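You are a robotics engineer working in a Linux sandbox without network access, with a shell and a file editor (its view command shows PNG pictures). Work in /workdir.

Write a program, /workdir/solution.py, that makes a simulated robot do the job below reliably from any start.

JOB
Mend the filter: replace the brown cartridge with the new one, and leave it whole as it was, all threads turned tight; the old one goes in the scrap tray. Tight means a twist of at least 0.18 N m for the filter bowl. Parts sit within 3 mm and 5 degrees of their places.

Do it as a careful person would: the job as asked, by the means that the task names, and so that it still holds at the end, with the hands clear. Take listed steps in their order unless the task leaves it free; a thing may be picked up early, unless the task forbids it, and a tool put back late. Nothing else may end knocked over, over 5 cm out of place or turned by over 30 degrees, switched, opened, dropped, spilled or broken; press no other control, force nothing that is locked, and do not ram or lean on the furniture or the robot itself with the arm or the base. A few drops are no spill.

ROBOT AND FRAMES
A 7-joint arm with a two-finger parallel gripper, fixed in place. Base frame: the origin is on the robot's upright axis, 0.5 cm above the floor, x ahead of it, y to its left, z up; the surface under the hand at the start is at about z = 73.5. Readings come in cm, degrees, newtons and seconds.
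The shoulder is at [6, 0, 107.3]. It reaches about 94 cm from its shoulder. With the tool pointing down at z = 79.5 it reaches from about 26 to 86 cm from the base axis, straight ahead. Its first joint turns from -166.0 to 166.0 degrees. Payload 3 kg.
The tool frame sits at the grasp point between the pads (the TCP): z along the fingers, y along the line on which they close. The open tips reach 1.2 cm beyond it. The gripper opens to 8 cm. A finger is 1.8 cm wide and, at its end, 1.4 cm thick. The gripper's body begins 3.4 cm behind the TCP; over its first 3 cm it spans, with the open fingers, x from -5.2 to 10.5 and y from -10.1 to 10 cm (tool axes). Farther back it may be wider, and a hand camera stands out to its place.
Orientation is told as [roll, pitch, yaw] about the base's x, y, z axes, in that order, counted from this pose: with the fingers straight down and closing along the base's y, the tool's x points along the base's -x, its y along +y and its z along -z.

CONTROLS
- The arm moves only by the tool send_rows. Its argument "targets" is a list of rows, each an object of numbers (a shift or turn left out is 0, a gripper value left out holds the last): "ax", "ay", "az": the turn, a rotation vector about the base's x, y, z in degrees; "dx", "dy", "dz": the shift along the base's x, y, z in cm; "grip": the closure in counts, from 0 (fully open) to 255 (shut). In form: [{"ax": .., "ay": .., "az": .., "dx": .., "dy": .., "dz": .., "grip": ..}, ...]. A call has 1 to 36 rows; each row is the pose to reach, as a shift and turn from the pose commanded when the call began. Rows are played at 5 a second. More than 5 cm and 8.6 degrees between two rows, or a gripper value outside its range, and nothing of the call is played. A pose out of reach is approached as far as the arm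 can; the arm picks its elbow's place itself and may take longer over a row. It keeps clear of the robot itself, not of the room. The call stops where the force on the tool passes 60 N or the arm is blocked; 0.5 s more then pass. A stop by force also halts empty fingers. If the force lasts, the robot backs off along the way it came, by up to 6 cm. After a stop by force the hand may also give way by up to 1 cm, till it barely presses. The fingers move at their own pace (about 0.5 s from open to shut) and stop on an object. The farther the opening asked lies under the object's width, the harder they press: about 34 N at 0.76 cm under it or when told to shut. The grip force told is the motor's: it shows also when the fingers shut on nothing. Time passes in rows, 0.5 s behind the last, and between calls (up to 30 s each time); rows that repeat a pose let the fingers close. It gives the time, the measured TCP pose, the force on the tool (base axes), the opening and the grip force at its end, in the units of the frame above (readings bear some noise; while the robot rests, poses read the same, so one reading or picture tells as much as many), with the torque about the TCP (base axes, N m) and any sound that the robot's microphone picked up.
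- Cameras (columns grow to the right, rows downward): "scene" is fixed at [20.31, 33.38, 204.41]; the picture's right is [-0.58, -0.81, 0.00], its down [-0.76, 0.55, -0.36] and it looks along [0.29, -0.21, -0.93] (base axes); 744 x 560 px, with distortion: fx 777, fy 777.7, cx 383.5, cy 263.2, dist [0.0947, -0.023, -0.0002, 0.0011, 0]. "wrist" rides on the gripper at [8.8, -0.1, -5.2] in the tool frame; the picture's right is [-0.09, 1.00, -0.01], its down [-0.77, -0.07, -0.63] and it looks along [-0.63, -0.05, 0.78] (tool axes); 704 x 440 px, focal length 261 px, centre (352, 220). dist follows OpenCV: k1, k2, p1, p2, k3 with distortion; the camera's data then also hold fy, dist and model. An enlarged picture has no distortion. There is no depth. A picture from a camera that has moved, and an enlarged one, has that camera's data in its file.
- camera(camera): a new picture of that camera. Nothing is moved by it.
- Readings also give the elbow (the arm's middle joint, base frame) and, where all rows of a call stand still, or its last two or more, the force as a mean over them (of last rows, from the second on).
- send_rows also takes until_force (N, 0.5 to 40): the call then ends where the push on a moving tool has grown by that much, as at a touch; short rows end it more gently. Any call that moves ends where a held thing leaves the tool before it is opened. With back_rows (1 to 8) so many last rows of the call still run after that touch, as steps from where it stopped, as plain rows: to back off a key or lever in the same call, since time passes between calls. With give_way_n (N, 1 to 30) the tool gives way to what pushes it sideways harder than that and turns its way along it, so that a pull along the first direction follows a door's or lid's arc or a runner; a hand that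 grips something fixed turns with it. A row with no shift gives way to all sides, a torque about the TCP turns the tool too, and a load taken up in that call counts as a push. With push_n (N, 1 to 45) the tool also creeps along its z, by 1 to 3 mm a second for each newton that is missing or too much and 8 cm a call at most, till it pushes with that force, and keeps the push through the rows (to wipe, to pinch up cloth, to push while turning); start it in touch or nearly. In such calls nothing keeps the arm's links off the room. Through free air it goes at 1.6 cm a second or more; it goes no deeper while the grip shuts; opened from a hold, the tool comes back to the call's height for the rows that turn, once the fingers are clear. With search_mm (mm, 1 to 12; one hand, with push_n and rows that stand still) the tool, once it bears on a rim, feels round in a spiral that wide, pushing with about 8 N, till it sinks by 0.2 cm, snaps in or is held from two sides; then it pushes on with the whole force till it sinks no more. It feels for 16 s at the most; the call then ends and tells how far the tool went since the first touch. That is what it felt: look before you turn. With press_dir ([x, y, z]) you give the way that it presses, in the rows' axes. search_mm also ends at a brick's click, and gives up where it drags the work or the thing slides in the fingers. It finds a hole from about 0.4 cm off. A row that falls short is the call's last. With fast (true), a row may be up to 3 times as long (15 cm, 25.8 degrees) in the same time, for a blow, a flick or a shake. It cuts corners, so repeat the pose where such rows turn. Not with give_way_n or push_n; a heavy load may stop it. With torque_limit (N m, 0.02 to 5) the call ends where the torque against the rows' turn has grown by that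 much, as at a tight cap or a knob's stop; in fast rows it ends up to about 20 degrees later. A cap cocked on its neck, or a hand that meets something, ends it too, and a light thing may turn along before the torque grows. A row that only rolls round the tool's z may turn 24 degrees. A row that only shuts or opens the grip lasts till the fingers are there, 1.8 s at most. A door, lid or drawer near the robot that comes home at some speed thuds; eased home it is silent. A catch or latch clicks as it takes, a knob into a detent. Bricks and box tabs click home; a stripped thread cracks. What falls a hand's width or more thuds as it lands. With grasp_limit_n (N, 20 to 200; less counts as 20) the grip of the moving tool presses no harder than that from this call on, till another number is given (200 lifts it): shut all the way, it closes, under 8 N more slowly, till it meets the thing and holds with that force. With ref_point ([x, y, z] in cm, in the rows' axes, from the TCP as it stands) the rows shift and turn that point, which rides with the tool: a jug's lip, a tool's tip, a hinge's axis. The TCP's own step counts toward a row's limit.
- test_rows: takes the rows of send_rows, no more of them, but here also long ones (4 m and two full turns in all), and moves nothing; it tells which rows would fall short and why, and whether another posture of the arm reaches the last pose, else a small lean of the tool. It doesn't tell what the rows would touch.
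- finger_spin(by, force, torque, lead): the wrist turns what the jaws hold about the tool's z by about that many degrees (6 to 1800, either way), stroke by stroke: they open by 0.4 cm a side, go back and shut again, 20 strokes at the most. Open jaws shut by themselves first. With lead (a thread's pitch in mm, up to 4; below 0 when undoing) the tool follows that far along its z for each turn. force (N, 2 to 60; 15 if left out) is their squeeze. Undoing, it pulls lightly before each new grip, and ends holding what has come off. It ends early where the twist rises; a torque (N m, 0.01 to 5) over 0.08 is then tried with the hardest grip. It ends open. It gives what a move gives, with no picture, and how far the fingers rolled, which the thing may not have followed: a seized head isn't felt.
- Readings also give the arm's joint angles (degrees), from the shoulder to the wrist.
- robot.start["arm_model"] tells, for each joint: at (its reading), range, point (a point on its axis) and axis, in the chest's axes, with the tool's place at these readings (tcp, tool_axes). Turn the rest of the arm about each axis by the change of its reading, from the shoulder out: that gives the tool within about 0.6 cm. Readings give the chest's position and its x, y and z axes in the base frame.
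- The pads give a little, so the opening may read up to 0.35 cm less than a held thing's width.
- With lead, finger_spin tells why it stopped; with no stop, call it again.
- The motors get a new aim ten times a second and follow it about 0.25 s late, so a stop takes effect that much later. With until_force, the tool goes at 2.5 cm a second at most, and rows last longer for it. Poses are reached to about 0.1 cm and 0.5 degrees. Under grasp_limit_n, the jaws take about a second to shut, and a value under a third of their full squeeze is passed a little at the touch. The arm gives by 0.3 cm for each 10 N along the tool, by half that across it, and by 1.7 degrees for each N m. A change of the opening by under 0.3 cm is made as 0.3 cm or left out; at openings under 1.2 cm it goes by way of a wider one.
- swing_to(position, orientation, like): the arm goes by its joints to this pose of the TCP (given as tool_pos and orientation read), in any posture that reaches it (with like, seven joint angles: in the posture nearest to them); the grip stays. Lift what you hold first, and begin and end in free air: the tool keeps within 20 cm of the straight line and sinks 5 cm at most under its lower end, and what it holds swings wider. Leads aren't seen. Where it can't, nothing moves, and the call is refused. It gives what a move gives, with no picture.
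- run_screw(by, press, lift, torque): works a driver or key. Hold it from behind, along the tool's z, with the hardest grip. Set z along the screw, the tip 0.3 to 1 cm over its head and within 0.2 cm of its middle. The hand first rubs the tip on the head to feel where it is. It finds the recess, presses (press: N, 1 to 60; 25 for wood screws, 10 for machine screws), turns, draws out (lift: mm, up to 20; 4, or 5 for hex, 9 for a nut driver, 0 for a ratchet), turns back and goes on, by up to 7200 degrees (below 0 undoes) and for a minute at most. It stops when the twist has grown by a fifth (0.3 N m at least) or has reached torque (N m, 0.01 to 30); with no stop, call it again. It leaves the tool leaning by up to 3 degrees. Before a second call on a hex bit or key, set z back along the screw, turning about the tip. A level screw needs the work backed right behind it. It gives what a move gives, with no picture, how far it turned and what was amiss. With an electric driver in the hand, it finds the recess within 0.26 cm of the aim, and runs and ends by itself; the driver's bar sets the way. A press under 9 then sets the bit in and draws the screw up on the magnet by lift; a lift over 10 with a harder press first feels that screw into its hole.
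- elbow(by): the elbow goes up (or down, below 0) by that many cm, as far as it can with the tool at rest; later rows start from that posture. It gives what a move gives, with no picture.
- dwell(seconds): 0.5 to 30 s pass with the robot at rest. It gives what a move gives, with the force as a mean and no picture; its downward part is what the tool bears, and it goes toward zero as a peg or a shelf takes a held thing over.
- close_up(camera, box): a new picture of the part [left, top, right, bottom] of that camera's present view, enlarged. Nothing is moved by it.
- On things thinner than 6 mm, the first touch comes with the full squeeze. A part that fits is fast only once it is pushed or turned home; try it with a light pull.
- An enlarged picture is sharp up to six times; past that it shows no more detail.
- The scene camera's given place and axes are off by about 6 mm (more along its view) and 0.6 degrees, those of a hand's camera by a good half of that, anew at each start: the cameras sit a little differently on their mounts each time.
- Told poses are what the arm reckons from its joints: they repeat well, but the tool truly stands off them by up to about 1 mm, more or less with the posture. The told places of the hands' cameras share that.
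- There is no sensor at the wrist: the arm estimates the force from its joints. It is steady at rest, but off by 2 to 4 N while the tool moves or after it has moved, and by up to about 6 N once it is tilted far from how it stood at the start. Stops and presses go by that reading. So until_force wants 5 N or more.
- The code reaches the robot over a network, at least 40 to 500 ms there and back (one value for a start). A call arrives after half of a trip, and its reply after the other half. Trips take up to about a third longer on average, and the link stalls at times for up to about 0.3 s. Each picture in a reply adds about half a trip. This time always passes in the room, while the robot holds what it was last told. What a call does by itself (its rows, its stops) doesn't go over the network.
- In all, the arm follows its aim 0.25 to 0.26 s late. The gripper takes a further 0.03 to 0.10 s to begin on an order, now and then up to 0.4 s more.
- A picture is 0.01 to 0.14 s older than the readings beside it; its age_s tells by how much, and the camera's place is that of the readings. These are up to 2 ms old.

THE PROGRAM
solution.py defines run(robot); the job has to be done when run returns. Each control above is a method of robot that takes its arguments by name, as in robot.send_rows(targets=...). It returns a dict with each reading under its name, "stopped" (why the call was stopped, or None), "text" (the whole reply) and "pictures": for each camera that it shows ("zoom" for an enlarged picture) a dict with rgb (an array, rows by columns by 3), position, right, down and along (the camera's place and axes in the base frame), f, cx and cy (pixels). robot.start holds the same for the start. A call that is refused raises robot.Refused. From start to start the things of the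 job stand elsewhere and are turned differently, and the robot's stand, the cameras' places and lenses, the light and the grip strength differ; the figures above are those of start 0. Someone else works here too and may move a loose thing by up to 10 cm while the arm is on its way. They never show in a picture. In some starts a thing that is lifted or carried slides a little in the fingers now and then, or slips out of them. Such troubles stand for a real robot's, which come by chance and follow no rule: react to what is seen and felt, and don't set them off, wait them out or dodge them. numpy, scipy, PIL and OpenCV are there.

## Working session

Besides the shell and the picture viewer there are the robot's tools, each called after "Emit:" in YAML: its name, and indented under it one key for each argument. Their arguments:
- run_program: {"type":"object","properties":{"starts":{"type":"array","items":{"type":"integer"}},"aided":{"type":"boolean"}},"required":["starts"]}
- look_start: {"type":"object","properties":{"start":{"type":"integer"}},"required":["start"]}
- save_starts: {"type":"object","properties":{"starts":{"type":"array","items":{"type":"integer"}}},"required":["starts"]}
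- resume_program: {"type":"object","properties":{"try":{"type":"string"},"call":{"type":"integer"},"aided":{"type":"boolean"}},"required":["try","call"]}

Start 0 reads:
time_s: 0.0
tool_pos: [40.77, -17.55, 113.91]
orientation: [0.1, 0.0, -0.3]
ft_force: [0.0, 0.0, 0.0]
torque: [0.0, 0.0, 0.0]
gripper_width: 8.0
grip_force: 0.0
joint angles: [-25.0, -30.4, -1.6, 138.5, -0.7, 71.9, -25.8]
elbow: [-2.21, 3.61, 138.68]
chest position: [0.01, 0.0, 107.28]
chest axes: [[1.0, 0.0, 0.0], [0.0, 1.0, 0.0], [0.0, 0.0, 1.0]]
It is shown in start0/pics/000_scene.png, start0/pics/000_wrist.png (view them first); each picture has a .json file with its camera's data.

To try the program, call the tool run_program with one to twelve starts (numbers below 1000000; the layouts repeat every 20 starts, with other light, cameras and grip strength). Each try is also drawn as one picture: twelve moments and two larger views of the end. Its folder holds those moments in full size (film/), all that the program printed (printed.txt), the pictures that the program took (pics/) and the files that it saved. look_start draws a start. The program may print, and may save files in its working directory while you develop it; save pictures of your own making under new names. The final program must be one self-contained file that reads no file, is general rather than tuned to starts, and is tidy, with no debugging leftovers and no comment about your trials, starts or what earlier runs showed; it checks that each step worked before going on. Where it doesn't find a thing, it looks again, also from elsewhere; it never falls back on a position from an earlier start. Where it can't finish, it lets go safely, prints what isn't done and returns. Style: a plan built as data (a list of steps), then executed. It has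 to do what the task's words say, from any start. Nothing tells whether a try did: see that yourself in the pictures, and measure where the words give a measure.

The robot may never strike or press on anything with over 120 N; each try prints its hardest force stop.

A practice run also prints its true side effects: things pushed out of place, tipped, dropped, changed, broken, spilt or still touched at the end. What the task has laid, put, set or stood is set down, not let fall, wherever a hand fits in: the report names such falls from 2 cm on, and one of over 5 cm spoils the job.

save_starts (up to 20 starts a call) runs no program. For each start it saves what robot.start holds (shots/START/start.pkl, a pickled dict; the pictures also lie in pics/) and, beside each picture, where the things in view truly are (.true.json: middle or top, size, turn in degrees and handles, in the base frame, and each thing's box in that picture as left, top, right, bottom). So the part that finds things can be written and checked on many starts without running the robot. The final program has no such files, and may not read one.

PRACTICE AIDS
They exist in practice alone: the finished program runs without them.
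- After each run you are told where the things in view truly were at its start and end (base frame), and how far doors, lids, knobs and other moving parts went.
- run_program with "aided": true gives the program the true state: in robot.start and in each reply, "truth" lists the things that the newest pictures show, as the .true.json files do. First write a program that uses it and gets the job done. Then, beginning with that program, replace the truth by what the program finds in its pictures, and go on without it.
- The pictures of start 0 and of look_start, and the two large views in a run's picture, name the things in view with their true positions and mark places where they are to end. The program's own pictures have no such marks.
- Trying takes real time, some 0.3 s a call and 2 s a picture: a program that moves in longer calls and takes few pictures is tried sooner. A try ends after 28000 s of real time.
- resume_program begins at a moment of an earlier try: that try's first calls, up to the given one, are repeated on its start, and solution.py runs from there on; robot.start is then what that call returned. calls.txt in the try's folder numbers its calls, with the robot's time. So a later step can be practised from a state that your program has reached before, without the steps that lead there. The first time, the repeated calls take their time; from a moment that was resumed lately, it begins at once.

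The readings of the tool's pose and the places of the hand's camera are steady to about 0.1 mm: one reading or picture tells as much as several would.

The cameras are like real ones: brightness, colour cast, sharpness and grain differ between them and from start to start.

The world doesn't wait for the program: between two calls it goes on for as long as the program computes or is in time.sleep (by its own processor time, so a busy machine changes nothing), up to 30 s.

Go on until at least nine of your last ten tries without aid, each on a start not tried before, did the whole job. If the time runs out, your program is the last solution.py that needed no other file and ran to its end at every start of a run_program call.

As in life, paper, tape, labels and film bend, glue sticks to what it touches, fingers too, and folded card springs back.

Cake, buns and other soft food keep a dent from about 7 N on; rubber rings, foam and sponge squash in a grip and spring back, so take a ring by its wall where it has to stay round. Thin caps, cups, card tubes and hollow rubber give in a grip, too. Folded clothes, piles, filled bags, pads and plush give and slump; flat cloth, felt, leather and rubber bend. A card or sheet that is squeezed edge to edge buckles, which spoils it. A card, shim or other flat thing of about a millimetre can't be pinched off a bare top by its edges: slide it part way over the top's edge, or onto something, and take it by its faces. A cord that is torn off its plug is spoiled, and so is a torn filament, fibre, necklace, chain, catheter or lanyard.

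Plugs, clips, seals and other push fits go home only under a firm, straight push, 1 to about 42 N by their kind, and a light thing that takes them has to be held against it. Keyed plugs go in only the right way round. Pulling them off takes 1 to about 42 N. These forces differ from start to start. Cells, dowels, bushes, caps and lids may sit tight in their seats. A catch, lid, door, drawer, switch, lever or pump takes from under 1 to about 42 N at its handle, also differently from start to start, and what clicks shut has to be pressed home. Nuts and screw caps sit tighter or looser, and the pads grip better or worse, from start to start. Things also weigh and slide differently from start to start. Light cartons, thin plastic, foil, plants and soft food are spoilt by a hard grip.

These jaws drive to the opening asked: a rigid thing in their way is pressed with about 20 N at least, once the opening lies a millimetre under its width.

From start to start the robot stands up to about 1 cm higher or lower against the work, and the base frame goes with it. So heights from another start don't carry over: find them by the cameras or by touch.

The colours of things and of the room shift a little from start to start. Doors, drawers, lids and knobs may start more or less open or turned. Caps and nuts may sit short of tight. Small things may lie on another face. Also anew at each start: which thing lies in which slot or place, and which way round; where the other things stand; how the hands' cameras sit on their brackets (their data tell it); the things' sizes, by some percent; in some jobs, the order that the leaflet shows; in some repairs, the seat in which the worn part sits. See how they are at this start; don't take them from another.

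```bash
cd /workdir; ls -laR . | head -50; cat start0/pics/*.json; nproc; free -g
```

```text
.:
total 16
drwxr-xr-x  4 agent agent 4096 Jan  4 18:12 .
drwxr-xr-x 22 root  root  4096 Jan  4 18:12 ..
drwxr-xr-x  2 agent agent 4096 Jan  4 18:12 pics
drwxr-xr-x  3 agent agent 4096 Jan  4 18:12 start0

./pics:
total 8
drwxr-xr-x 2 agent agent 4096 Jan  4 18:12 .
drwxr-xr-x 4 agent agent 4096 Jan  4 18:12 ..

./start0:
total 12
drwxr-xr-x 3 agent agent 4096 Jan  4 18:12 .
drwxr-xr-x 4 agent agent 4096 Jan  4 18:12 ..
drwxr-xr-x 2 agent agent 4096 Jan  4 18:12 pics

./start0/pics:
total 928
drwxr-xr-x 2 agent agent   4096 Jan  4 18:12 .
drwxr-xr-x 3 agent agent   4096 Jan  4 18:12 ..
-rw-r--r-- 1 agent agent    274 Jan  1  1970 000_scene.json
-rw-r--r-- 1 agent agent 545563 Jan  1  1970 000_scene.png
-rw-r--r-- 1 agent agent    197 Jan  1  1970 000_wrist.json
-rw-r--r-- 1 agent agent 382576 Jan  1  1970 000_wrist.png
{"position": [20.31, 33.38, 204.41], "right": [-0.5842, -0.8116, 0.0], "down": [-0.7578, 0.5455, -0.358], "along": [0.2905, -0.2091, -0.9337], "f": 777.0, "cx": 383.5, "cy": 263.2, "fy": 777.7, "dist": [0.0947, -0.023, -0.0002, 0.0011, 0], "model": "radial", "age_s": 0.047}{"position": [31.86, -17.69, 119.11], "right": [0.0914, 0.9958, 0.0088], "down": [0.7718, -0.0764, 0.6313], "along": [0.6293, -0.051, -0.7755], "f": 261.2, "cx": 352.0, "cy": 220.0, "age_s": 0.022}2
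               total        used        free      shared  buff/cache   available
Mem:               3           0           3           0           0           3
Swap:              0           0           0
```

View /workdir/start0/pics/000_scene.png

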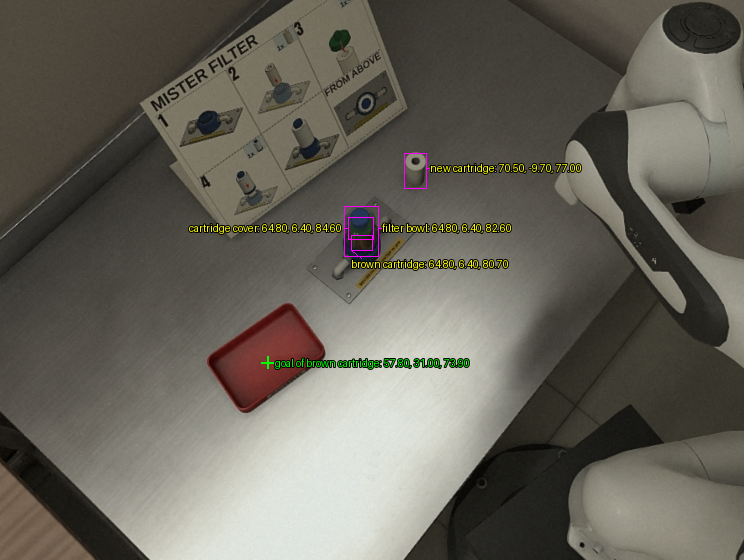

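View /workdir/start0/pics/000_wrist.png

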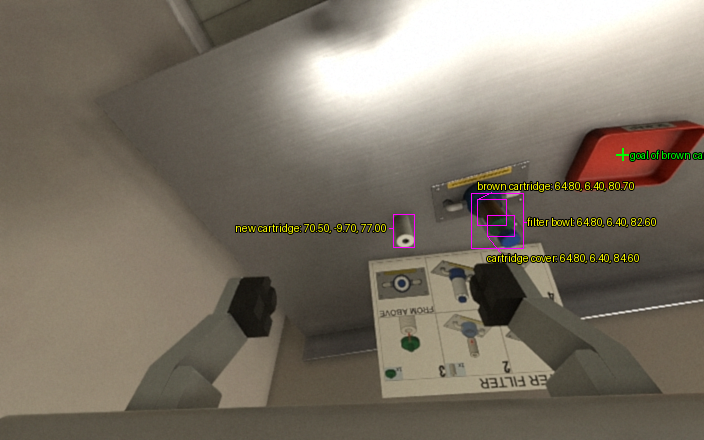

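Emit:
save_starts:
  starts: [0,1,2,3,4,5,6,7,8,9,10,11,12,13,14,15,16,17,18,19]

```text
shots/0: start.pkl, pics/000_scene.true.json, pics/000_wrist.true.json
shots/1: start.pkl, pics/000_scene.true.json, pics/000_wrist.true.json
shots/2: start.pkl, pics/000_scene.true.json, pics/000_wrist.true.json
shots/3: start.pkl, pics/000_scene.true.json, pics/000_wrist.true.json
shots/4: start.pkl, pics/000_scene.true.json, pics/000_wrist.true.json
shots/5: start.pkl, pics/000_scene.true.json, pics/000_wrist.true.json
shots/6: start.pkl, pics/000_scene.true.json, pics/000_wrist.true.json
shots/7: start.pkl, pics/000_scene.true.json, pics/000_wrist.true.json
shots/8: start.pkl, pics/000_scene.true.json, pics/000_wrist.true.json
shots/9: start.pkl, pics/000_scene.true.json, pics/000_wrist.true.json
shots/10: start.pkl, pics/000_scene.true.json, pics/000_wrist.true.json
shots/11: start.pkl, pics/000_scene.true.json, pics/000_wrist.true.json
shots/12: start.pkl, pics/000_scene.true.json, pics/000_wrist.true.json
shots/13: start.pkl, pics/000_scene.true.json, pics/000_wrist.true.json
shots/14: start.pkl, pics/000_scene.true.json, pics/000_wrist.true.json
shots/15: start.pkl, pics/000_scene.true.json, pics/000_wrist.true.json
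shots/16: start.pkl, pics/000_scene.true.json, pics/000_wrist.true.json
shots/17: start.pkl, pics/000_scene.true.json, pics/000_wrist.true.json
shots/18: start.pkl, pics/000_scene.true.json, pics/000_wrist.true.json
shots/19: start.pkl, pics/000_scene.true.json, pics/000_wrist.true.json
```

```bash
cd /workdir; ls shots/0 shots/0/pics; cat shots/0/pics/000_scene.true.json; echo; cat shots/0/pics/000_wrist.true.json; python3 -c "
import pickle
d=pickle.load(open('shots/0/start.pkl','rb'))
for k,v in d.items():
    if k=='pictures':
        for c,p in v.items(): print(c,{a:(b if a!='rgb' else b.shape) for a,b in p.items()})
    else: print(k,v)
"; python3 -c "import cv2,scipy,numpy,sys;print(cv2.__version__,scipy.__version__,numpy.__version__,sys.version)"; pip list 2>/dev/null
```

```text
shots/0:
pics
start.pkl

shots/0/pics:
000_scene.json
000_scene.png
000_scene.true.json
000_wrist.json
000_wrist.png
000_wrist.true.json
{"time_s": 0.0, "things": [{"name": "new cartridge", "centre": [70.5, -9.7, 77.0], "size": [3.6, 3.6, 7.0], "yaw": -154.0, "tilt": 0, "foot_top_z": [73.5, 80.5], "box": [404, 153, 426, 188]}, {"name": "cartridge cover", "centre": [64.8, 6.4, 84.6], "size": [4.2, 4.2, 2.3], "yaw": -77.0, "tilt": 0, "foot_top_z": [83.4, 85.8], "box": [348, 217, 373, 239]}, {"name": "filter bowl", "centre": [64.8, 6.4, 82.6], "size": [5.3, 5.3, 10.8], "yaw": -77.0, "tilt": 0, "foot_top_z": [77.3, 88.0], "box": [344, 206, 378, 256]}, {"name": "brown cartridge", "centre": [64.8, 6.4, 80.7], "size": [3.6, 3.6, 7.0], "yaw": -77.0, "tilt": 0, "foot_top_z": [77.2, 84.2], "box": [351, 235, 372, 250]}, {"name": "scrap tray", "top": [57.8, 31.0, 73.9], "size": [16.1, 10.4], "yaw": -89.0}]}
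{"time_s": 0.0, "things": [{"name": "new cartridge", "centre": [70.5, -9.7, 77.0], "size": [3.6, 3.6, 7.0], "yaw": -154.0, "tilt": 0, "foot_top_z": [73.5, 80.5], "box": [393, 214, 414, 247]}, {"name": "cartridge cover", "centre": [64.8, 6.4, 84.6], "size": [4.2, 4.2, 2.3], "yaw": -77.0, "tilt": 0, "foot_top_z": [83.4, 85.8], "box": [487, 215, 514, 236]}, {"name": "filter bowl", "centre": [64.8, 6.4, 82.6], "size": [5.3, 5.3, 10.8], "yaw": -77.0, "tilt": 0, "foot_top_z": [77.3, 88.0], "box": [471, 193, 523, 248]}, {"name": "brown cartridge", "centre": [64.8, 6.4, 80.7], "size": [3.6, 3.6, 7.0], "yaw": -77.0, "tilt": 0, "foot_top_z": [77.2, 84.2], "box": [477, 199, 506, 225]}, {"name": "scrap tray", "top": [57.8, 31.0, 73.9], "size": [16.1, 10.4], "yaw": -89.0}]}stopped None
text time_s: 0.0
tool_pos: [40.77, -17.55, 113.91]
orientation: [0.1, 0.0, -0.3]
ft_force: [0.0, 0.0, 0.0]
torque: [0.0, 0.0, 0.0]
gripper_width: 8.0
grip_force: 0.0
joint angles: [-25.0, -30.4, -1.6, 138.5, -0.7, 71.9, -25.8]
elbow: [-2.21, 3.61, 138.68]
chest position: [0.01, 0.0, 107.28]
chest axes: [[1.0, 0.0, 0.0], [0.0, 1.0, 0.0], [0.0, 0.0, 1.0]]
time_s 0.0
tool_pos [40.77, -17.55, 113.91]
orientation [0.1, 0.0, -0.3]
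ft_force [0.0, 0.0, 0.0]
torque [0.0, 0.0, 0.0]
gripper_width 8.0
grip_force 0.0
joint angles [-25.0, -30.4, -1.6, 138.5, -0.7, 71.9, -25.8]
elbow [-2.21, 3.61, 138.68]
chest position [0.01, 0.0, 107.28]
chest axes [[1.0, 0.0, 0.0], [0.0, 1.0, 0.0], [0.0, 0.0, 1.0]]
scene {'position': array([ 20.31,  33.38, 204.41]), 'right': array([-0.5842, -0.8116,  0.    ]), 'down': array([-0.7578,  0.5455, -0.358 ]), 'along': array([ 0.2905, -0.2091, -0.9337]), 'f': 777.0, 'cx': 383.5, 'cy': 263.2, 'fy': 777.7, 'dist': array([ 0.0947, -0.023 , -0.0002,  0.0011,  0.    ]), 'model': 'radial', 'age_s': 0.047, 'rgb': (560, 744, 3)}
wrist {'position': array([ 31.86, -17.69, 119.11]), 'right': array([0.0914, 0.9958, 0.0088]), 'down': array([ 0.7718, -0.0764,  0.6313]), 'along': array([ 0.6293, -0.051 , -0.7755]), 'f': 261.2, 'cx': 352.0, 'cy': 220.0, 'age_s': 0.022, 'rgb': (440, 704, 3)}
arm_model {'at': [-25.01, -30.44, -1.57, 138.55, -0.71, 71.91, -25.82], 'range': [[-164.0, 164.0], [-99.0, 99.0], [-164.0, 164.0], [6.0, 174.0], [-164.0, 164.0], [-33.0, 179.0], [-209.0, 119.0]], 'point': [[6.0, 0.0, 0.0], [6.0, 0.0, 0.0], [-8.51, 6.77, 27.24], [-2.16, 3.56, 31.42], [32.86, -13.74, 27.32], [32.86, -13.74, 27.32], [40.77, -17.59, 16.62]], 'axis': [[0.0, 0.0, 1.0], [0.4228, 0.9062, 0.0], [-0.4591, 0.2142, 0.8622], [0.4441, 0.8959, 0.0139], [0.8535, -0.4182, -0.3109], [0.4407, 0.8977, 0.0021], [0.0005, 0.0021, -1.0]], 'slides': [False, False, False, False, False, False, False], 'tcp': [40.77, -17.57, 6.62], 'tool_axes': [[-1.0, 0.0057, -0.0005], [0.0057, 1.0, 0.0021], [0.0005, 0.0021, -1.0]]}
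4.12.0 1.16.1 2.3.5 3.13.15 (main, Aug  5 2026, 12:25:43) [GCC 15.3.0]
```

```bash
cd /workdir; python3 -c "
from PIL import Image
for k in range(2):
    W=Image.new('RGB',(744*3,560*4))
    for i in range(10):
        im=Image.open(f'shots/{k*10+i}/pics/000_scene.png')
        W.paste(im,((i%3)*744,(i//3)*560))
    W.save(f'pics/all{k}.png')
"
```

```text
(no output)
```

View /workdir/pics/all0.png

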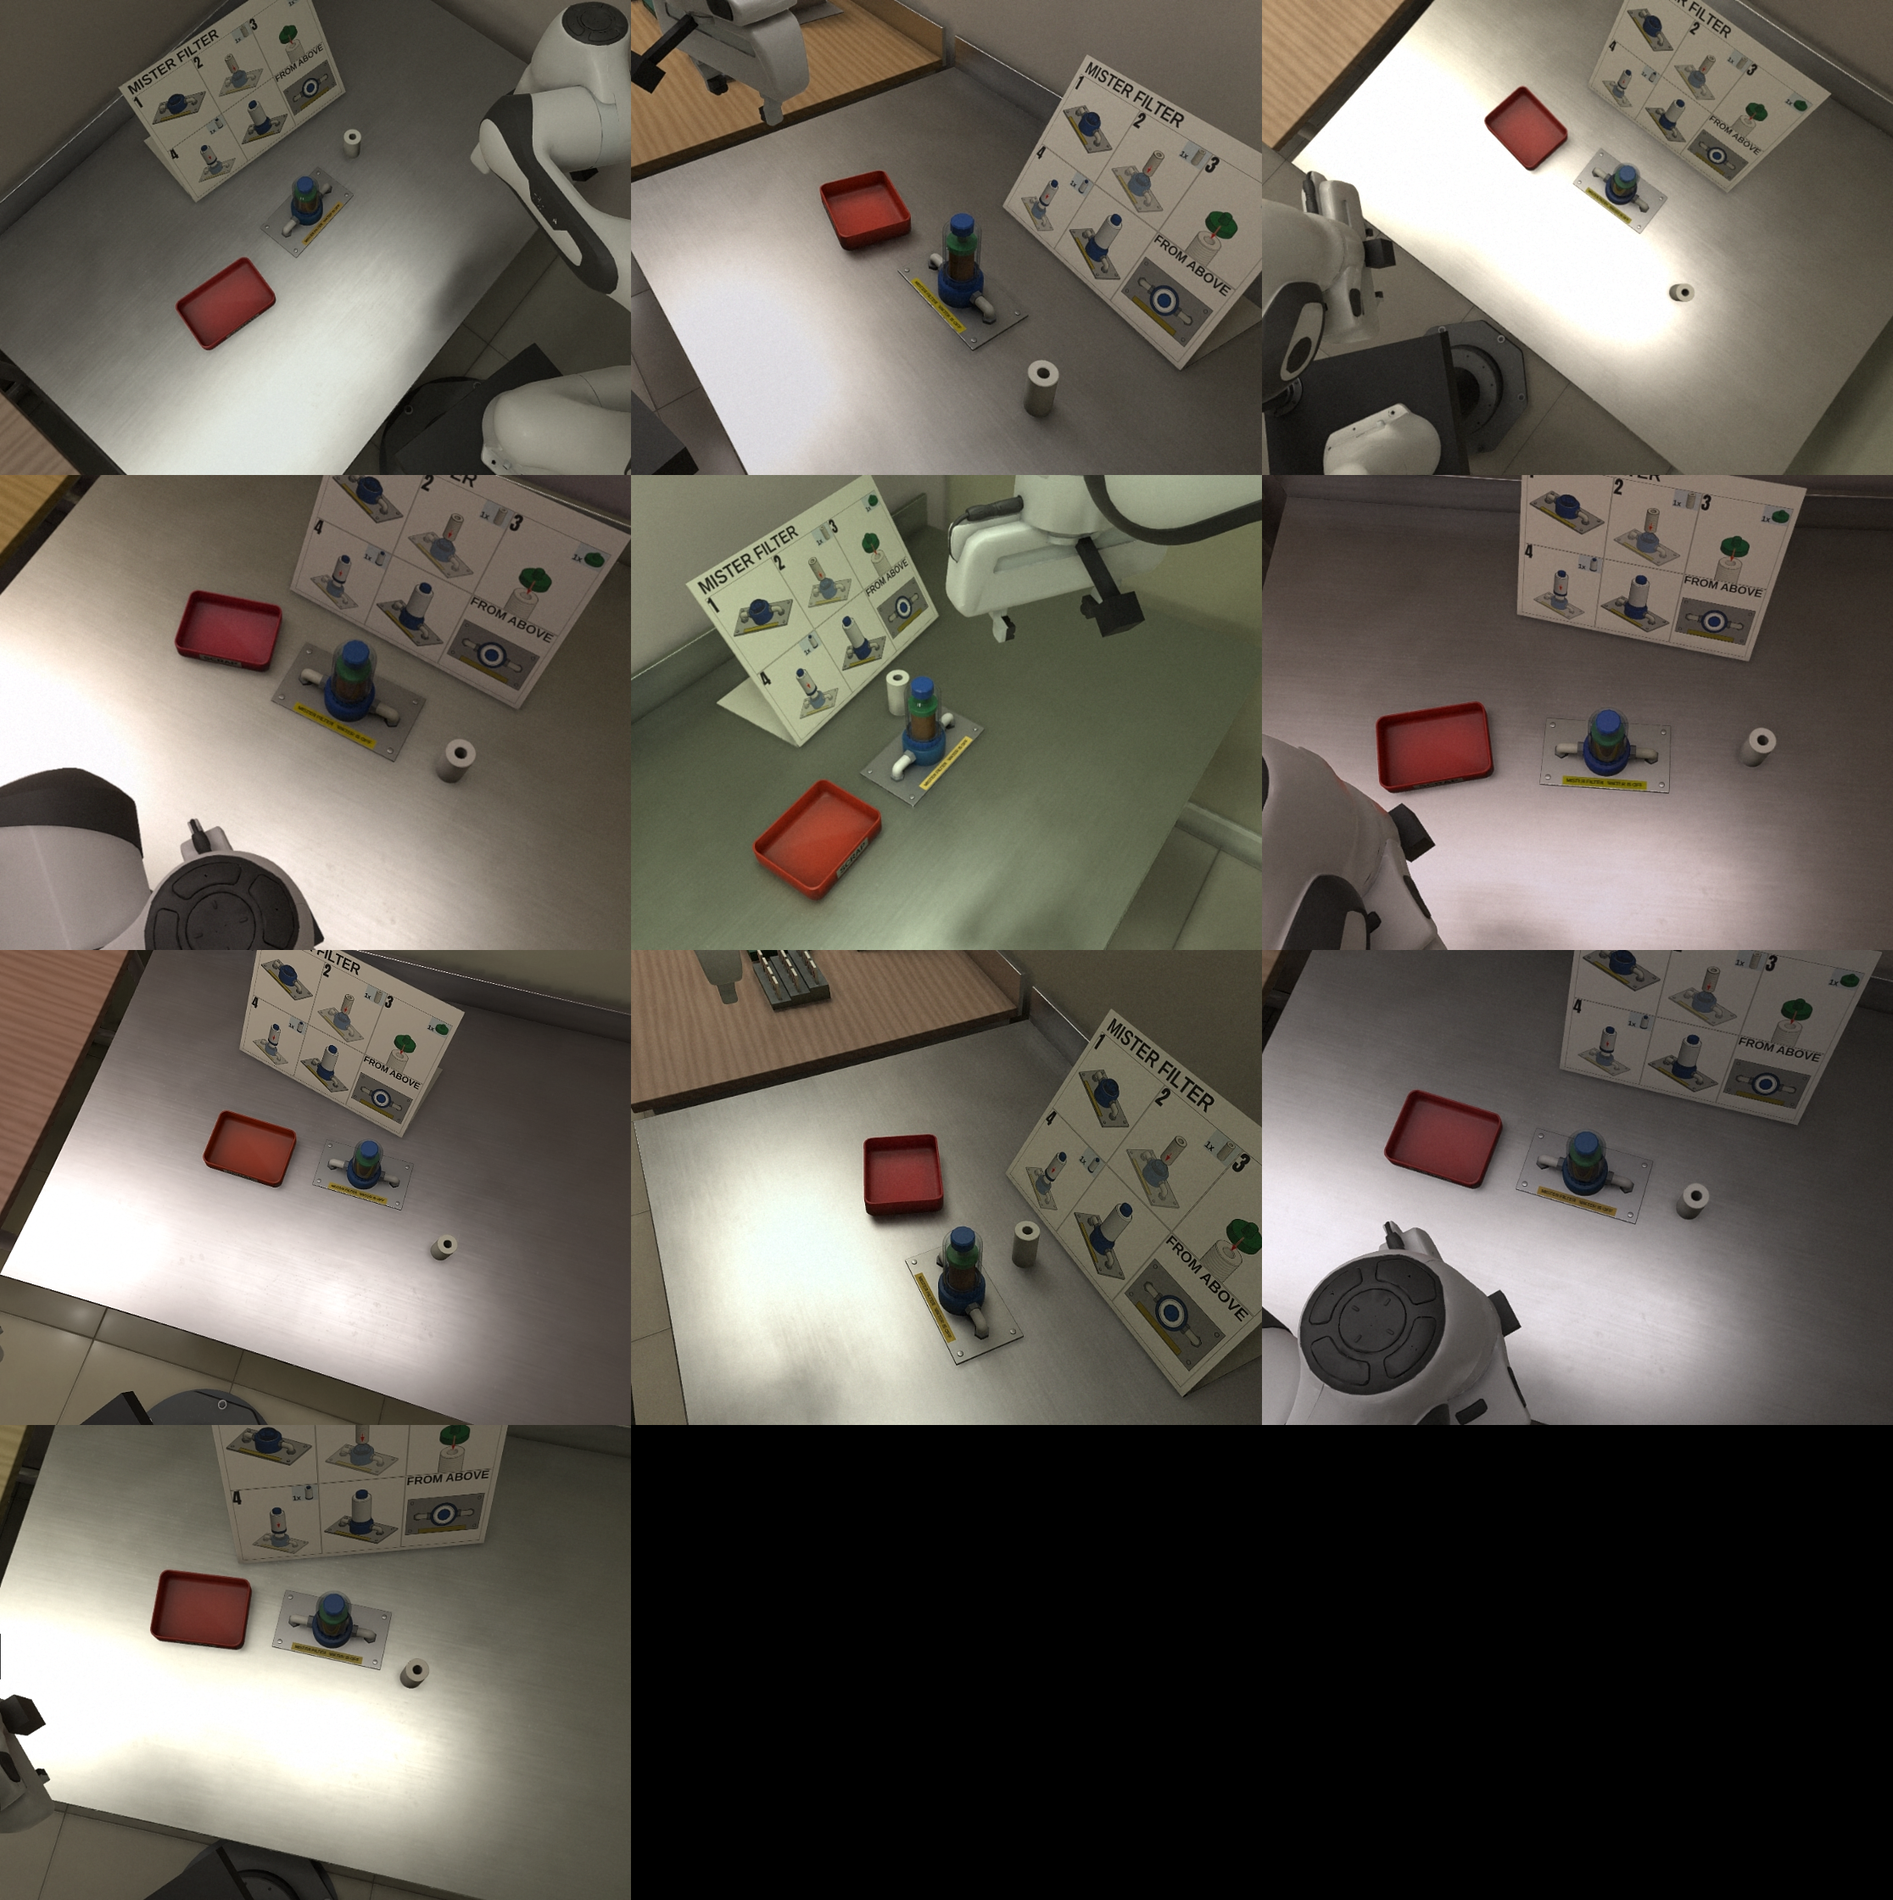

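View /workdir/pics/all1.png

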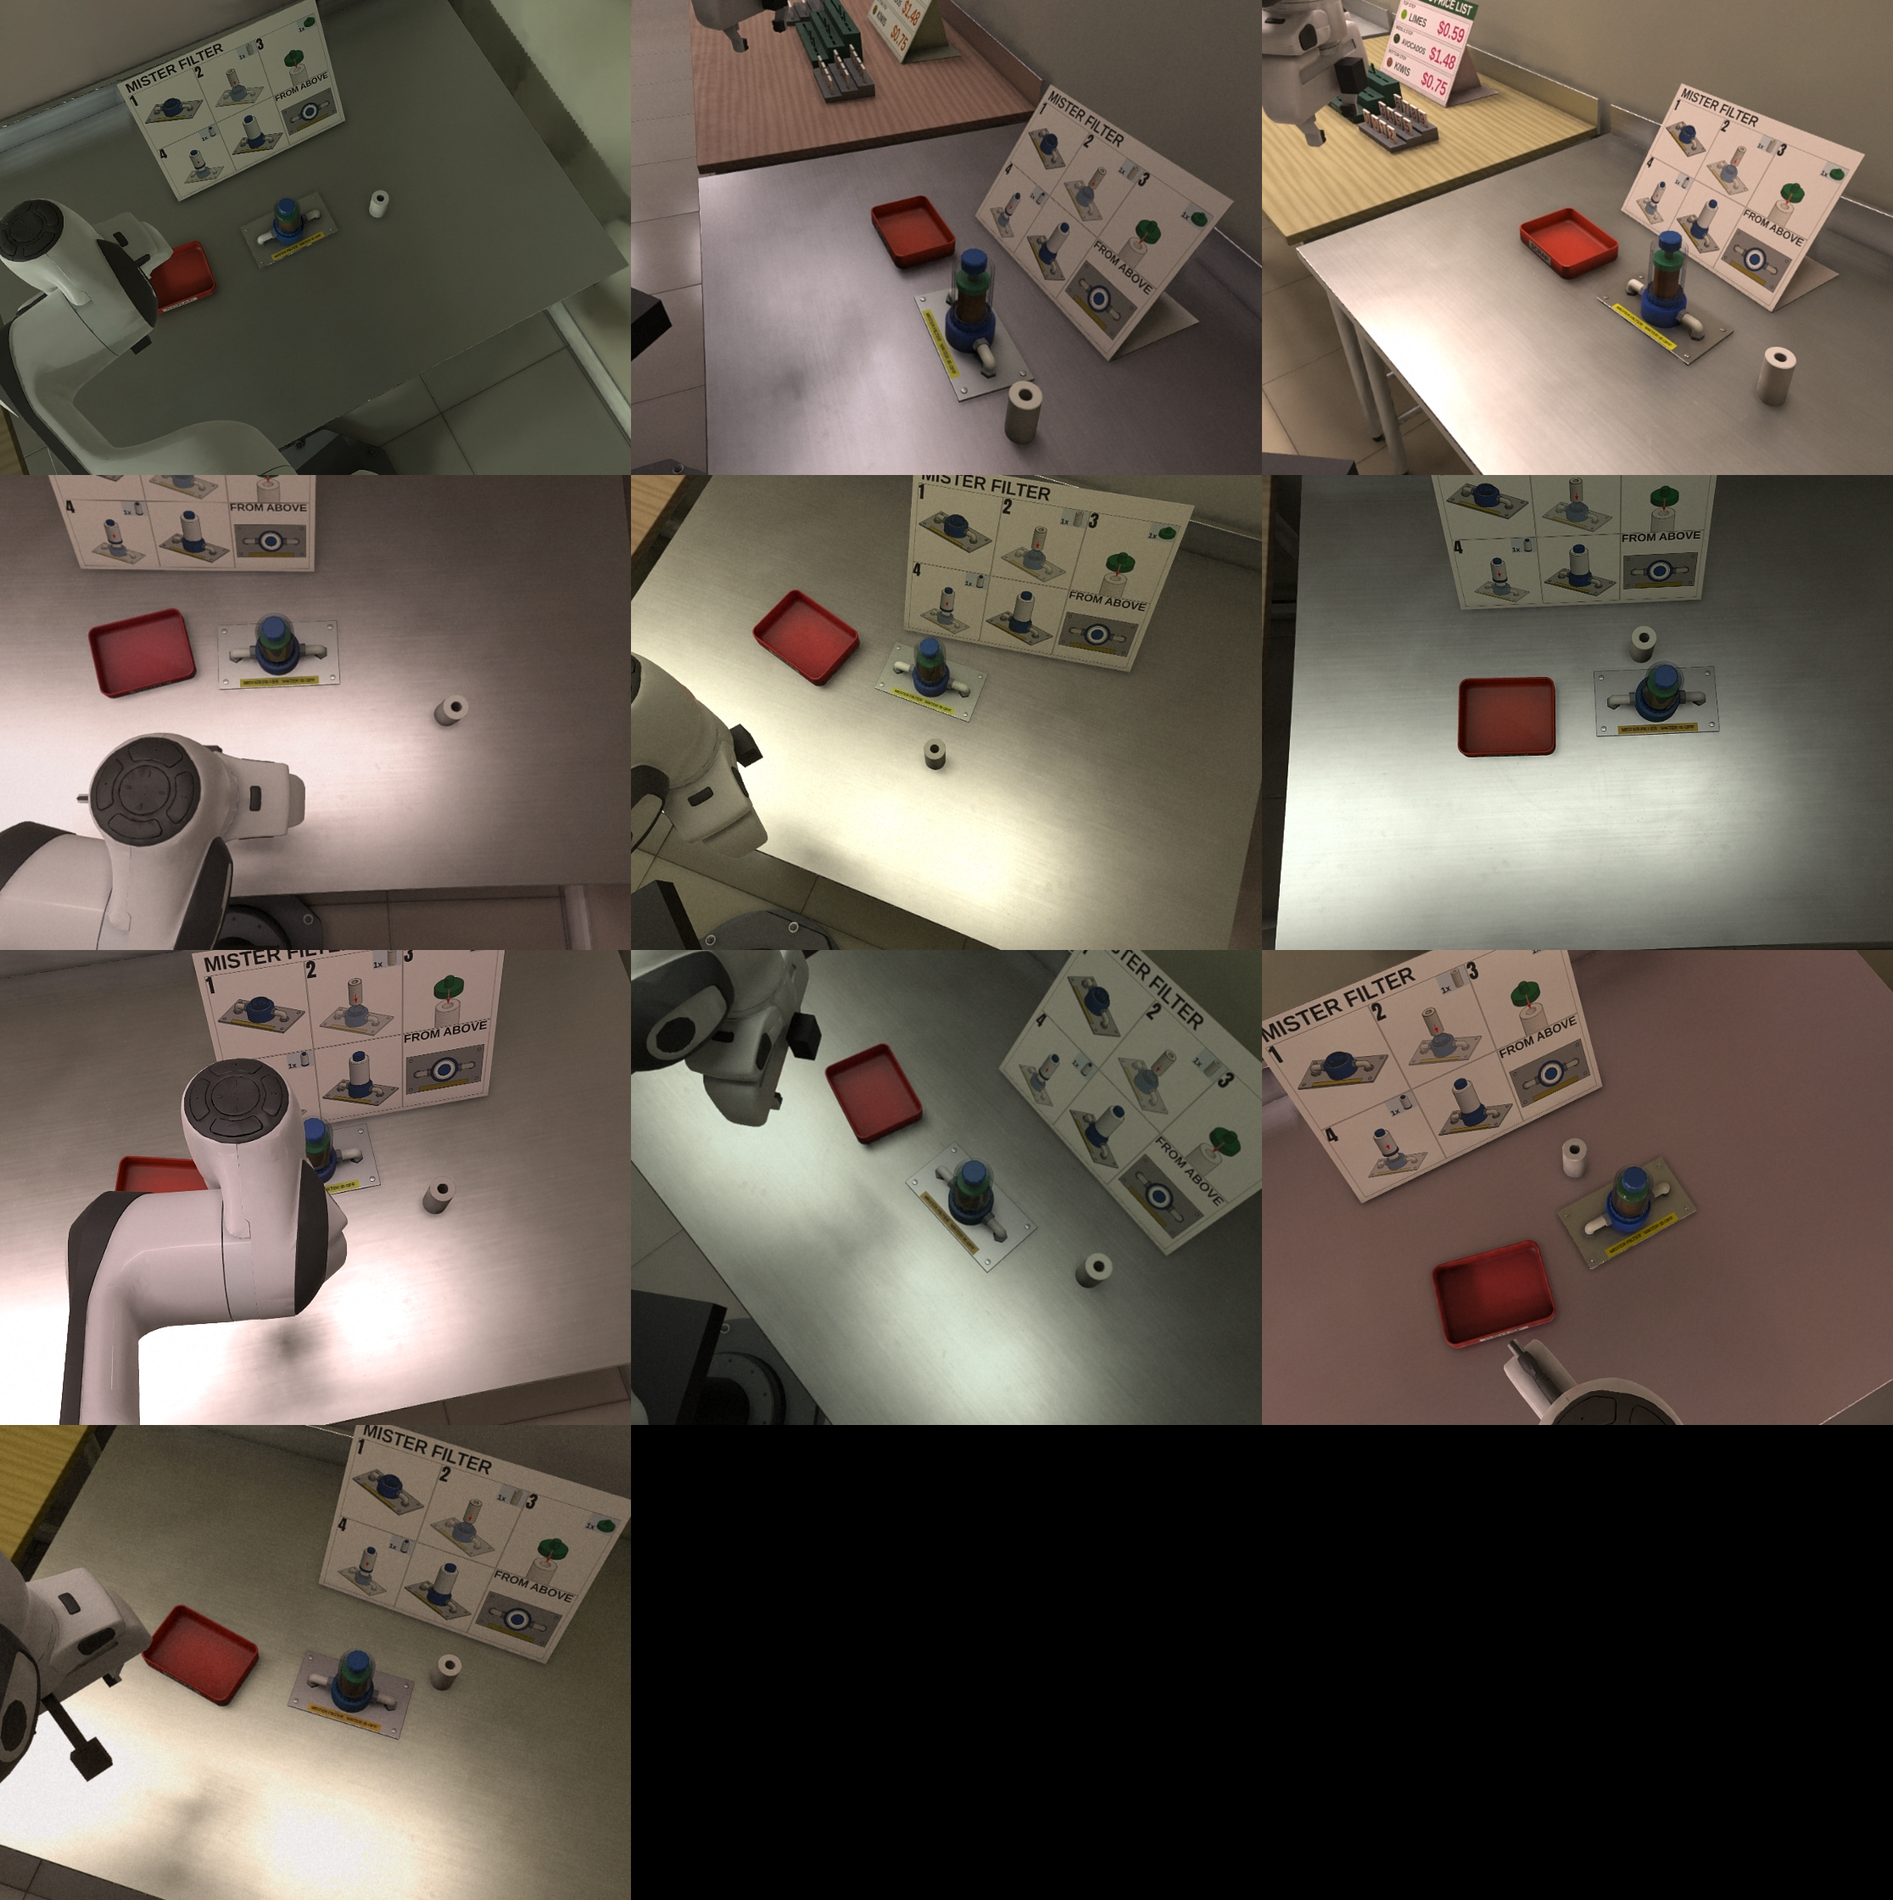

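```bash
cd /workdir; python3 -c "
import json,pickle
for i in range(20):
    d=pickle.load(open(f'shots/{i}/start.pkl','rb'))
    print(i,d['tool_pos'],d['orientation'],d['chest position'],d['pictures']['scene']['position'],d['pictures']['scene']['f'],d['pictures']['wrist']['f'],d['joint angles'])
    for t in json.load(open(f'shots/{i}/pics/000_scene.true.json'))['things']:
        print('   ',t['name'],t.get('centre',t.get('top')),t['size'],t['yaw'],t.get('tilt'),t.get('foot_top_z'))
"
```

```text
0 [40.77, -17.55, 113.91] [0.1, 0.0, -0.3] [0.01, 0.0, 107.28] [ 20.31  33.38 204.41] 777.0 261.2 [-25.0, -30.4, -1.6, 138.5, -0.7, 71.9, -25.8]
    new cartridge [70.5, -9.7, 77.0] [3.6, 3.6, 7.0] -154.0 0 [73.5, 80.5]
    cartridge cover [64.8, 6.4, 84.6] [4.2, 4.2, 2.3] -77.0 0 [83.4, 85.8]
    filter bowl [64.8, 6.4, 82.6] [5.3, 5.3, 10.8] -77.0 0 [77.3, 88.0]
    brown cartridge [64.8, 6.4, 80.7] [3.6, 3.6, 7.0] -77.0 0 [77.2, 84.2]
    scrap tray [57.8, 31.0, 73.9] [16.1, 10.4] -89.0 None None
1 [38.45, -8.93, 112.94] [0.1, 0.1, 0.0] [-0.01, 0.02, 107.3] [  7.03 -62.14 146.76] 706.9 238.9 [-11.4, -40.6, -3.3, 147.1, -2.1, 73.6, -13.3]
    new cartridge [49.5, -44.3, 78.1] [3.9, 3.9, 7.5] -69.0 0 [74.3, 81.8]
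    cartridge cover [58.4, -24.1, 86.2] [4.5, 4.5, 2.5] -104.0 0 [85.0, 87.5]
    filter bowl [58.4, -24.1, 84.2] [5.7, 5.7, 11.6] -104.0 0 [78.4, 89.9]
    brown cartridge [58.4, -24.1, 82.1] [3.9, 3.9, 7.5] -104.0 0 [78.3, 85.8]
    scrap tray [61.7, 0.4, 74.8] [14.6, 11.7] -117.0 None None
2 [18.93, 33.56, 109.12] [0.0, 0.0, 0.0] [0.0, 0.0, 107.28] [ 45.79  23.18 172.72] 533.8 227.6 [68.4, -34.8, 0.5, 148.9, 0.3, 65.9, 68.7]
    new cartridge [67.5, 19.5, 78.2] [3.6, 3.6, 7.0] -11.0 0 [74.7, 81.7]
    cartridge cover [60.3, 43.8, 85.8] [4.2, 4.2, 2.3] -50.0 0 [84.6, 87.0]
    filter bowl [60.3, 43.8, 83.9] [5.3, 5.3, 10.8] -50.0 0 [78.5, 89.2]
    brown cartridge [60.3, 43.8, 81.9] [3.6, 3.6, 7.0] -50.0 0 [78.4, 85.4]
    scrap tray [43.0, 61.1, 75.1] [14.2, 11.2] -59.0 None None
3 [47.15, -5.91, 109.14] [0.0, 0.0, 0.0] [-0.0, -0.0, 107.29] [ 49.95 -10.33 168.82] 784.8 228.4 [-6.4, -24.0, -1.7, 140.4, -0.8, 63.6, -7.6]
    new cartridge [82.5, 7.2, 77.9] [4.2, 4.2, 8.0] -119.0 0 [73.9, 81.9]
    cartridge cover [74.5, 24.0, 86.7] [4.9, 4.9, 2.7] -55.0 0 [85.3, 88.0]
    filter bowl [74.5, 24.0, 84.4] [6.1, 6.1, 12.4] -55.0 0 [78.2, 90.6]
    brown cartridge [74.5, 24.0, 82.2] [4.2, 4.2, 8.0] -55.0 0 [78.2, 86.2]
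    scrap tray [62.8, 42.9, 74.3] [14.4, 10.2] -39.0 None None
4 [40.06, 25.67, 117.02] [0.0, 0.0, -0.1] [0.01, -0.0, 107.3] [  0.29  52.25 151.98] 712.5 253.4 [35.7, -24.1, 1.1, 128.8, 0.5, 75.3, 36.6]
    new cartridge [74.0, 31.4, 77.7] [4.0, 4.0, 7.6] 158.0 0 [73.8, 81.5]
    cartridge cover [62.8, 30.8, 86.0] [4.6, 4.6, 2.5] -58.0 0 [84.7, 87.2]
    filter bowl [62.8, 30.8, 83.8] [5.8, 5.8, 11.8] -58.0 0 [78.0, 89.7]
    brown cartridge [62.8, 30.8, 81.7] [4.0, 4.0, 7.6] -58.0 0 [77.9, 85.5]
    scrap tray [51.8, 51.1, 74.3] [14.1, 11.4] -56.0 None None
5 [30.96, 29.72, 114.79] [0.1, 0.3, 0.0] [-0.01, 0.0, 107.31] [ 40.78  13.39 170.27] 761.7 217.4 [56.7, -31.0, -5.7, 137.6, -2.8, 73.4, 52.5]
    new cartridge [78.7, 23.2, 77.1] [3.9, 3.9, 7.5] -103.0 0 [73.4, 80.9]
    cartridge cover [60.6, 36.7, 85.3] [4.5, 4.5, 2.5] -41.0 0 [84.1, 86.5]
    filter bowl [60.6, 36.7, 83.2] [5.7, 5.7, 11.6] -41.0 0 [77.4, 89.0]
    brown cartridge [60.6, 36.7, 81.1] [3.9, 3.9, 7.5] -41.0 0 [77.4, 84.9]
    scrap tray [40.0, 53.1, 73.8] [15.6, 10.7] -27.0 None None
6 [18.91, 35.19, 112.21] [0.0, 0.0, -0.1] [-0.02, 0.02, 107.29] [ 46.17   4.3  179.7 ] 651.1 270.5 [67.5, -32.9, 2.0, 142.9, 1.2, 70.0, 68.8]
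    new cartridge [77.7, 6.2, 77.1] [3.6, 3.6, 6.9] 1.0 0 [73.7, 80.6]
    cartridge cover [75.8, 27.3, 84.7] [4.2, 4.2, 2.3] -54.0 0 [83.6, 85.9]
    filter bowl [75.8, 27.3, 82.8] [5.3, 5.3, 10.7] -54.0 0 [77.4, 88.1]
    brown cartridge [75.8, 27.3, 80.8] [3.6, 3.6, 6.9] -54.0 0 [77.4, 84.3]
    scrap tray [60.6, 45.0, 74.1] [15.3, 10.9] -55.0 None None
7 [44.36, 28.32, 114.18] [0.1, 0.0, -0.2] [0.0, 0.01, 107.31] [ 40.35 -49.04 154.1 ] 746.7 229.5 [34.3, -14.8, 1.9, 124.4, 0.6, 70.3, 36.2]
    new cartridge [74.3, -1.4, 78.1] [3.7, 3.7, 7.1] -101.0 0 [74.5, 81.6]
    cartridge cover [62.6, -3.6, 85.9] [4.3, 4.3, 2.4] -90.0 0 [84.7, 87.1]
    filter bowl [62.6, -3.6, 83.9] [5.4, 5.4, 11.0] -90.0 0 [78.4, 89.4]
    brown cartridge [62.6, -3.6, 81.9] [3.7, 3.7, 7.1] -90.0 0 [78.3, 85.4]
    scrap tray [63.4, 21.7, 74.9] [14.6, 11.8] -109.0 None None
    scrap tray [63.4, 21.7, 76.3] [15.6, 12.8, 3.6] -109.0 0 [74.5, 78.1]
8 [42.38, 19.91, 114.46] [0.0, 0.0, 0.0] [0.0, 0.0, 107.31] [ 49.3   12.4  175.63] 746.7 250.6 [27.0, -25.9, 1.5, 134.1, 0.7, 71.8, 28.1]
    new cartridge [78.6, 26.2, 77.5] [4.0, 4.0, 7.8] -41.0 0 [73.6, 81.4]
    cartridge cover [66.5, 39.4, 86.0] [4.7, 4.7, 2.6] -46.0 0 [84.7, 87.3]
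    filter bowl [66.5, 39.4, 83.8] [5.9, 5.9, 12.0] -46.0 0 [77.8, 89.8]
    brown cartridge [66.5, 39.4, 81.6] [4.0, 4.0, 7.8] -46.0 0 [77.7, 85.5]
    scrap tray [49.1, 55.9, 74.0] [15.4, 11.9] -47.0 None None
9 [10.74, 43.5, 108.08] [0.0, 0.0, 0.0] [-0.02, 0.0, 107.29] [ 36.57  20.46 173.62] 684.6 272.2 [72.0, -19.8, 11.0, 137.9, 4.2, 61.7, 80.4]
    new cartridge [59.8, 27.1, 77.5] [3.8, 3.8, 7.3] 118.0 0 [73.9, 81.2]
    cartridge cover [53.2, 42.0, 85.6] [4.5, 4.5, 2.4] -46.0 0 [84.3, 86.8]
    filter bowl [53.2, 42.0, 83.5] [5.6, 5.6, 11.4] -46.0 0 [77.8, 89.2]
    brown cartridge [53.2, 42.0, 81.5] [3.8, 3.8, 7.3] -46.0 0 [77.8, 85.1]
    scrap tray [35.9, 57.3, 74.2] [15.0, 11.3] -41.0 None None
    scrap tray [35.9, 57.3, 75.6] [16.0, 12.4, 3.4] -41.0 0 [73.9, 77.3]
10 [50.4, 2.31, 116.6] [0.0, 0.0, -0.1] [-0.01, -0.0, 107.31] [ 16.3   -6.81 206.17] 761.7 232.7 [1.5, -20.9, 1.3, 126.6, 0.5, 74.3, 2.6]
    new cartridge [47.3, -48.2, 78.0] [3.6, 3.6, 7.0] 79.0 0 [74.5, 81.5]
    cartridge cover [55.4, -30.3, 85.6] [4.2, 4.2, 2.3] -101.0 0 [84.4, 86.8]
    filter bowl [55.4, -30.3, 83.6] [5.3, 5.3, 10.8] -101.0 0 [78.3, 89.0]
    brown cartridge [55.4, -30.3, 81.7] [3.6, 3.6, 7.0] -101.0 0 [78.2, 85.2]
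    scrap tray [61.0, -4.5, 74.9] [15.1, 10.3] -106.0 None None
    scrap tray [61.0, -4.5, 76.4] [16.1, 11.3, 3.8] -106.0 0 [74.5, 78.3]
11 [20.99, 50.99, 109.02] [0.0, 0.0, 0.0] [0.01, -0.0, 107.3] [ 85.53 -17.91 141.67] 664.0 261.7 [72.8, -3.6, 0.8, 119.9, 0.0, 63.7, 73.6]
    new cartridge [76.9, 25.5, 77.6] [4.1, 4.1, 8.0] 123.0 0 [73.6, 81.6]
    cartridge cover [64.5, 37.2, 86.3] [4.8, 4.8, 2.7] -45.0 0 [85.0, 87.6]
    filter bowl [64.5, 37.2, 84.0] [6.1, 6.1, 12.3] -45.0 0 [77.9, 90.2]
    brown cartridge [64.5, 37.2, 81.8] [4.1, 4.1, 8.0] -45.0 0 [77.8, 85.8]
    scrap tray [45.2, 54.4, 74.0] [14.8, 10.7] -41.0 None None
    scrap tray [45.2, 54.4, 75.3] [15.8, 11.6, 3.5] -41.0 0 [73.6, 77.1]
12 [8.23, 48.62, 107.77] [0.1, 0.0, 0.0] [0.0, 0.01, 107.3] [ 50.04 -19.88 138.92] 682.7 228.3 [64.9, -11.5, 21.5, 129.7, 4.8, 61.1, 83.7]
    new cartridge [69.9, 39.2, 77.2] [4.0, 4.0, 7.7] -1.0 0 [73.4, 81.1]
    cartridge cover [54.7, 54.2, 85.7] [4.7, 4.7, 2.6] -42.0 0 [84.4, 87.0]
    filter bowl [54.7, 54.2, 83.5] [5.9, 5.9, 11.9] -42.0 0 [77.6, 89.5]
    brown cartridge [54.7, 54.2, 81.4] [4.0, 4.0, 7.7] -42.0 0 [77.5, 85.2]
    scrap tray [36.3, 71.2, 73.8] [16.1, 11.8] -48.0 None None
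13 [38.25, -7.44, 109.73] [0.0, 0.0, 0.0] [-0.01, 0.02, 107.31] [ 37.14 -17.36 177.73] 755.1 255.8 [-6.6, -41.1, -5.5, 152.0, -3.9, 69.1, -9.4]
    new cartridge [53.9, -40.4, 78.0] [3.9, 3.9, 7.6] 35.0 0 [74.2, 81.8]
    cartridge cover [63.8, -12.6, 86.3] [4.6, 4.6, 2.5] -87.0 0 [85.1, 87.6]
    filter bowl [63.8, -12.6, 84.2] [5.8, 5.8, 11.7] -87.0 0 [78.3, 90.1]
    brown cartridge [63.8, -12.6, 82.1] [3.9, 3.9, 7.6] -87.0 0 [78.3, 85.9]
    scrap tray [63.3, 9.6, 74.6] [14.5, 10.8] -74.0 None None
14 [38.75, 17.44, 106.39] [0.0, 0.0, 0.0] [-0.01, 0.01, 107.31] [ 51.51  -9.81 173.3 ] 689.7 247.6 [25.9, -31.1, 2.0, 150.3, 1.2, 60.8, 27.0]
    new cartridge [64.7, 14.8, 76.6] [3.7, 3.7, 7.0] -9.0 0 [73.1, 80.1]
    cartridge cover [72.1, 28.0, 84.3] [4.3, 4.3, 2.3] -53.0 0 [83.1, 85.4]
    filter bowl [72.1, 28.0, 82.3] [5.3, 5.3, 10.9] -53.0 0 [76.8, 87.7]
    brown cartridge [72.1, 28.0, 80.3] [3.7, 3.7, 7.0] -53.0 0 [76.8, 83.8]
    scrap tray [56.6, 47.1, 73.5] [15.4, 11.3] -69.0 None None
15 [13.12, 36.42, 112.47] [0.0, -0.1, -0.1] [-0.0, -0.0, 107.29] [ 44.41  26.55 180.04] 777.0 257.3 [77.7, -33.7, 1.1, 143.1, 0.5, 70.5, 78.5]
    new cartridge [76.1, 41.3, 77.1] [4.0, 4.0, 7.6] 136.0 0 [73.3, 80.9]
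    cartridge cover [70.9, 34.0, 85.4] [4.6, 4.6, 2.5] -49.0 0 [84.1, 86.7]
    filter bowl [70.9, 34.0, 83.3] [5.8, 5.8, 11.8] -49.0 0 [77.4, 89.2]
    brown cartridge [70.9, 34.0, 81.1] [4.0, 4.0, 7.6] -49.0 0 [77.3, 85.0]
    scrap tray [53.1, 51.1, 73.7] [14.4, 11.5] -50.0 None None
16 [38.45, 40.68, 105.24] [0.0, 0.0, 0.0] [-0.0, -0.0, 107.31] [ 30.02  23.33 173.51] 761.7 243.2 [51.3, -3.5, 0.1, 125.6, 0.0, 58.0, 51.4]
    new cartridge [63.1, 32.5, 77.4] [3.8, 3.8, 7.3] 30.0 0 [73.8, 81.1]
    cartridge cover [53.3, 49.9, 85.4] [4.5, 4.5, 2.4] -31.0 0 [84.2, 86.7]
    filter bowl [53.3, 49.9, 83.4] [5.6, 5.6, 11.4] -31.0 0 [77.7, 89.1]
    brown cartridge [53.3, 49.9, 81.3] [3.8, 3.8, 7.3] -31.0 0 [77.7, 85.0]
    scrap tray [32.3, 61.3, 74.1] [14.0, 11.0] -46.0 None None
    scrap tray [32.3, 61.3, 75.4] [14.9, 11.9, 3.3] -46.0 0 [73.7, 77.0]
    leaflet [69.8, 58.9, 87.1] [42.3, 19.4, 26.7] -32.0 0 [73.7, 100.4]
17 [31.15, 46.5, 111.11] [0.0, 0.0, 0.0] [-0.01, 0.0, 107.3] [ 55.62  14.83 169.66] 683.5 247.8 [59.8, -4.8, 1.7, 118.2, 0.2, 66.6, 61.5]
    new cartridge [75.5, 36.0, 78.0] [4.1, 4.1, 8.0] 114.0 0 [74.0, 82.0]
    cartridge cover [54.5, 44.8, 86.7] [4.8, 4.8, 2.7] -39.0 0 [85.4, 88.1]
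    filter bowl [54.5, 44.8, 84.5] [6.1, 6.1, 12.3] -39.0 0 [78.3, 90.7]
    brown cartridge [54.5, 44.8, 82.3] [4.1, 4.1, 8.0] -39.0 0 [78.3, 86.3]
    scrap tray [34.0, 62.1, 74.4] [15.0, 11.8] -53.0 None None
    scrap tray [34.0, 62.1, 75.8] [16.0, 12.8, 3.5] -53.0 0 [74.0, 77.5]
18 [-1.66, 44.87, 108.05] [0.0, 0.0, 0.0] [0.02, -0.0, 107.3] [ -2.39  47.52 167.72] 761.7 250.8 [50.2, -23.7, 45.6, 134.4, 18.7, 63.9, 84.8]
    new cartridge [23.1, 76.7, 77.5] [3.7, 3.7, 7.1] -173.0 0 [74.0, 81.1]
    cartridge cover [24.3, 65.8, 85.3] [4.3, 4.3, 2.4] -11.0 0 [84.1, 86.5]
    filter bowl [24.3, 65.8, 83.3] [5.4, 5.4, 10.9] -11.0 0 [77.8, 88.8]
    brown cartridge [24.3, 65.8, 81.3] [3.7, 3.7, 7.1] -11.0 0 [77.8, 84.8]
    scrap tray [1.0, 68.8, 74.4] [14.9, 10.9] -25.0 None None
    scrap tray [1.0, 68.8, 75.7] [15.8, 11.9, 3.3] -25.0 0 [74.0, 77.3]
19 [34.53, -29.86, 113.22] [0.1, 0.0, 0.0] [-0.01, -0.01, 107.3] [  4.29 -37.56 170.93] 733.9 228.1 [-18.2, -28.7, -24.2, 135.7, -11.9, 71.2, -35.8]
    new cartridge [20.7, -77.1, 78.0] [3.7, 3.7, 7.1] 96.0 0 [74.4, 81.5]
    cartridge cover [27.7, -63.4, 85.8] [4.3, 4.3, 2.4] -144.0 0 [84.6, 86.9]
    filter bowl [27.7, -63.4, 83.8] [5.4, 5.4, 11.0] -144.0 0 [78.3, 89.3]
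    brown cartridge [27.7, -63.4, 81.8] [3.7, 3.7, 7.1] -144.0 0 [78.2, 85.3]
    scrap tray [47.5, -47.0, 74.8] [15.5, 10.5] -157.0 None None
    scrap tray [47.5, -47.0, 76.3] [16.5, 11.4, 3.7] -157.0 0 [74.4, 78.1]
```

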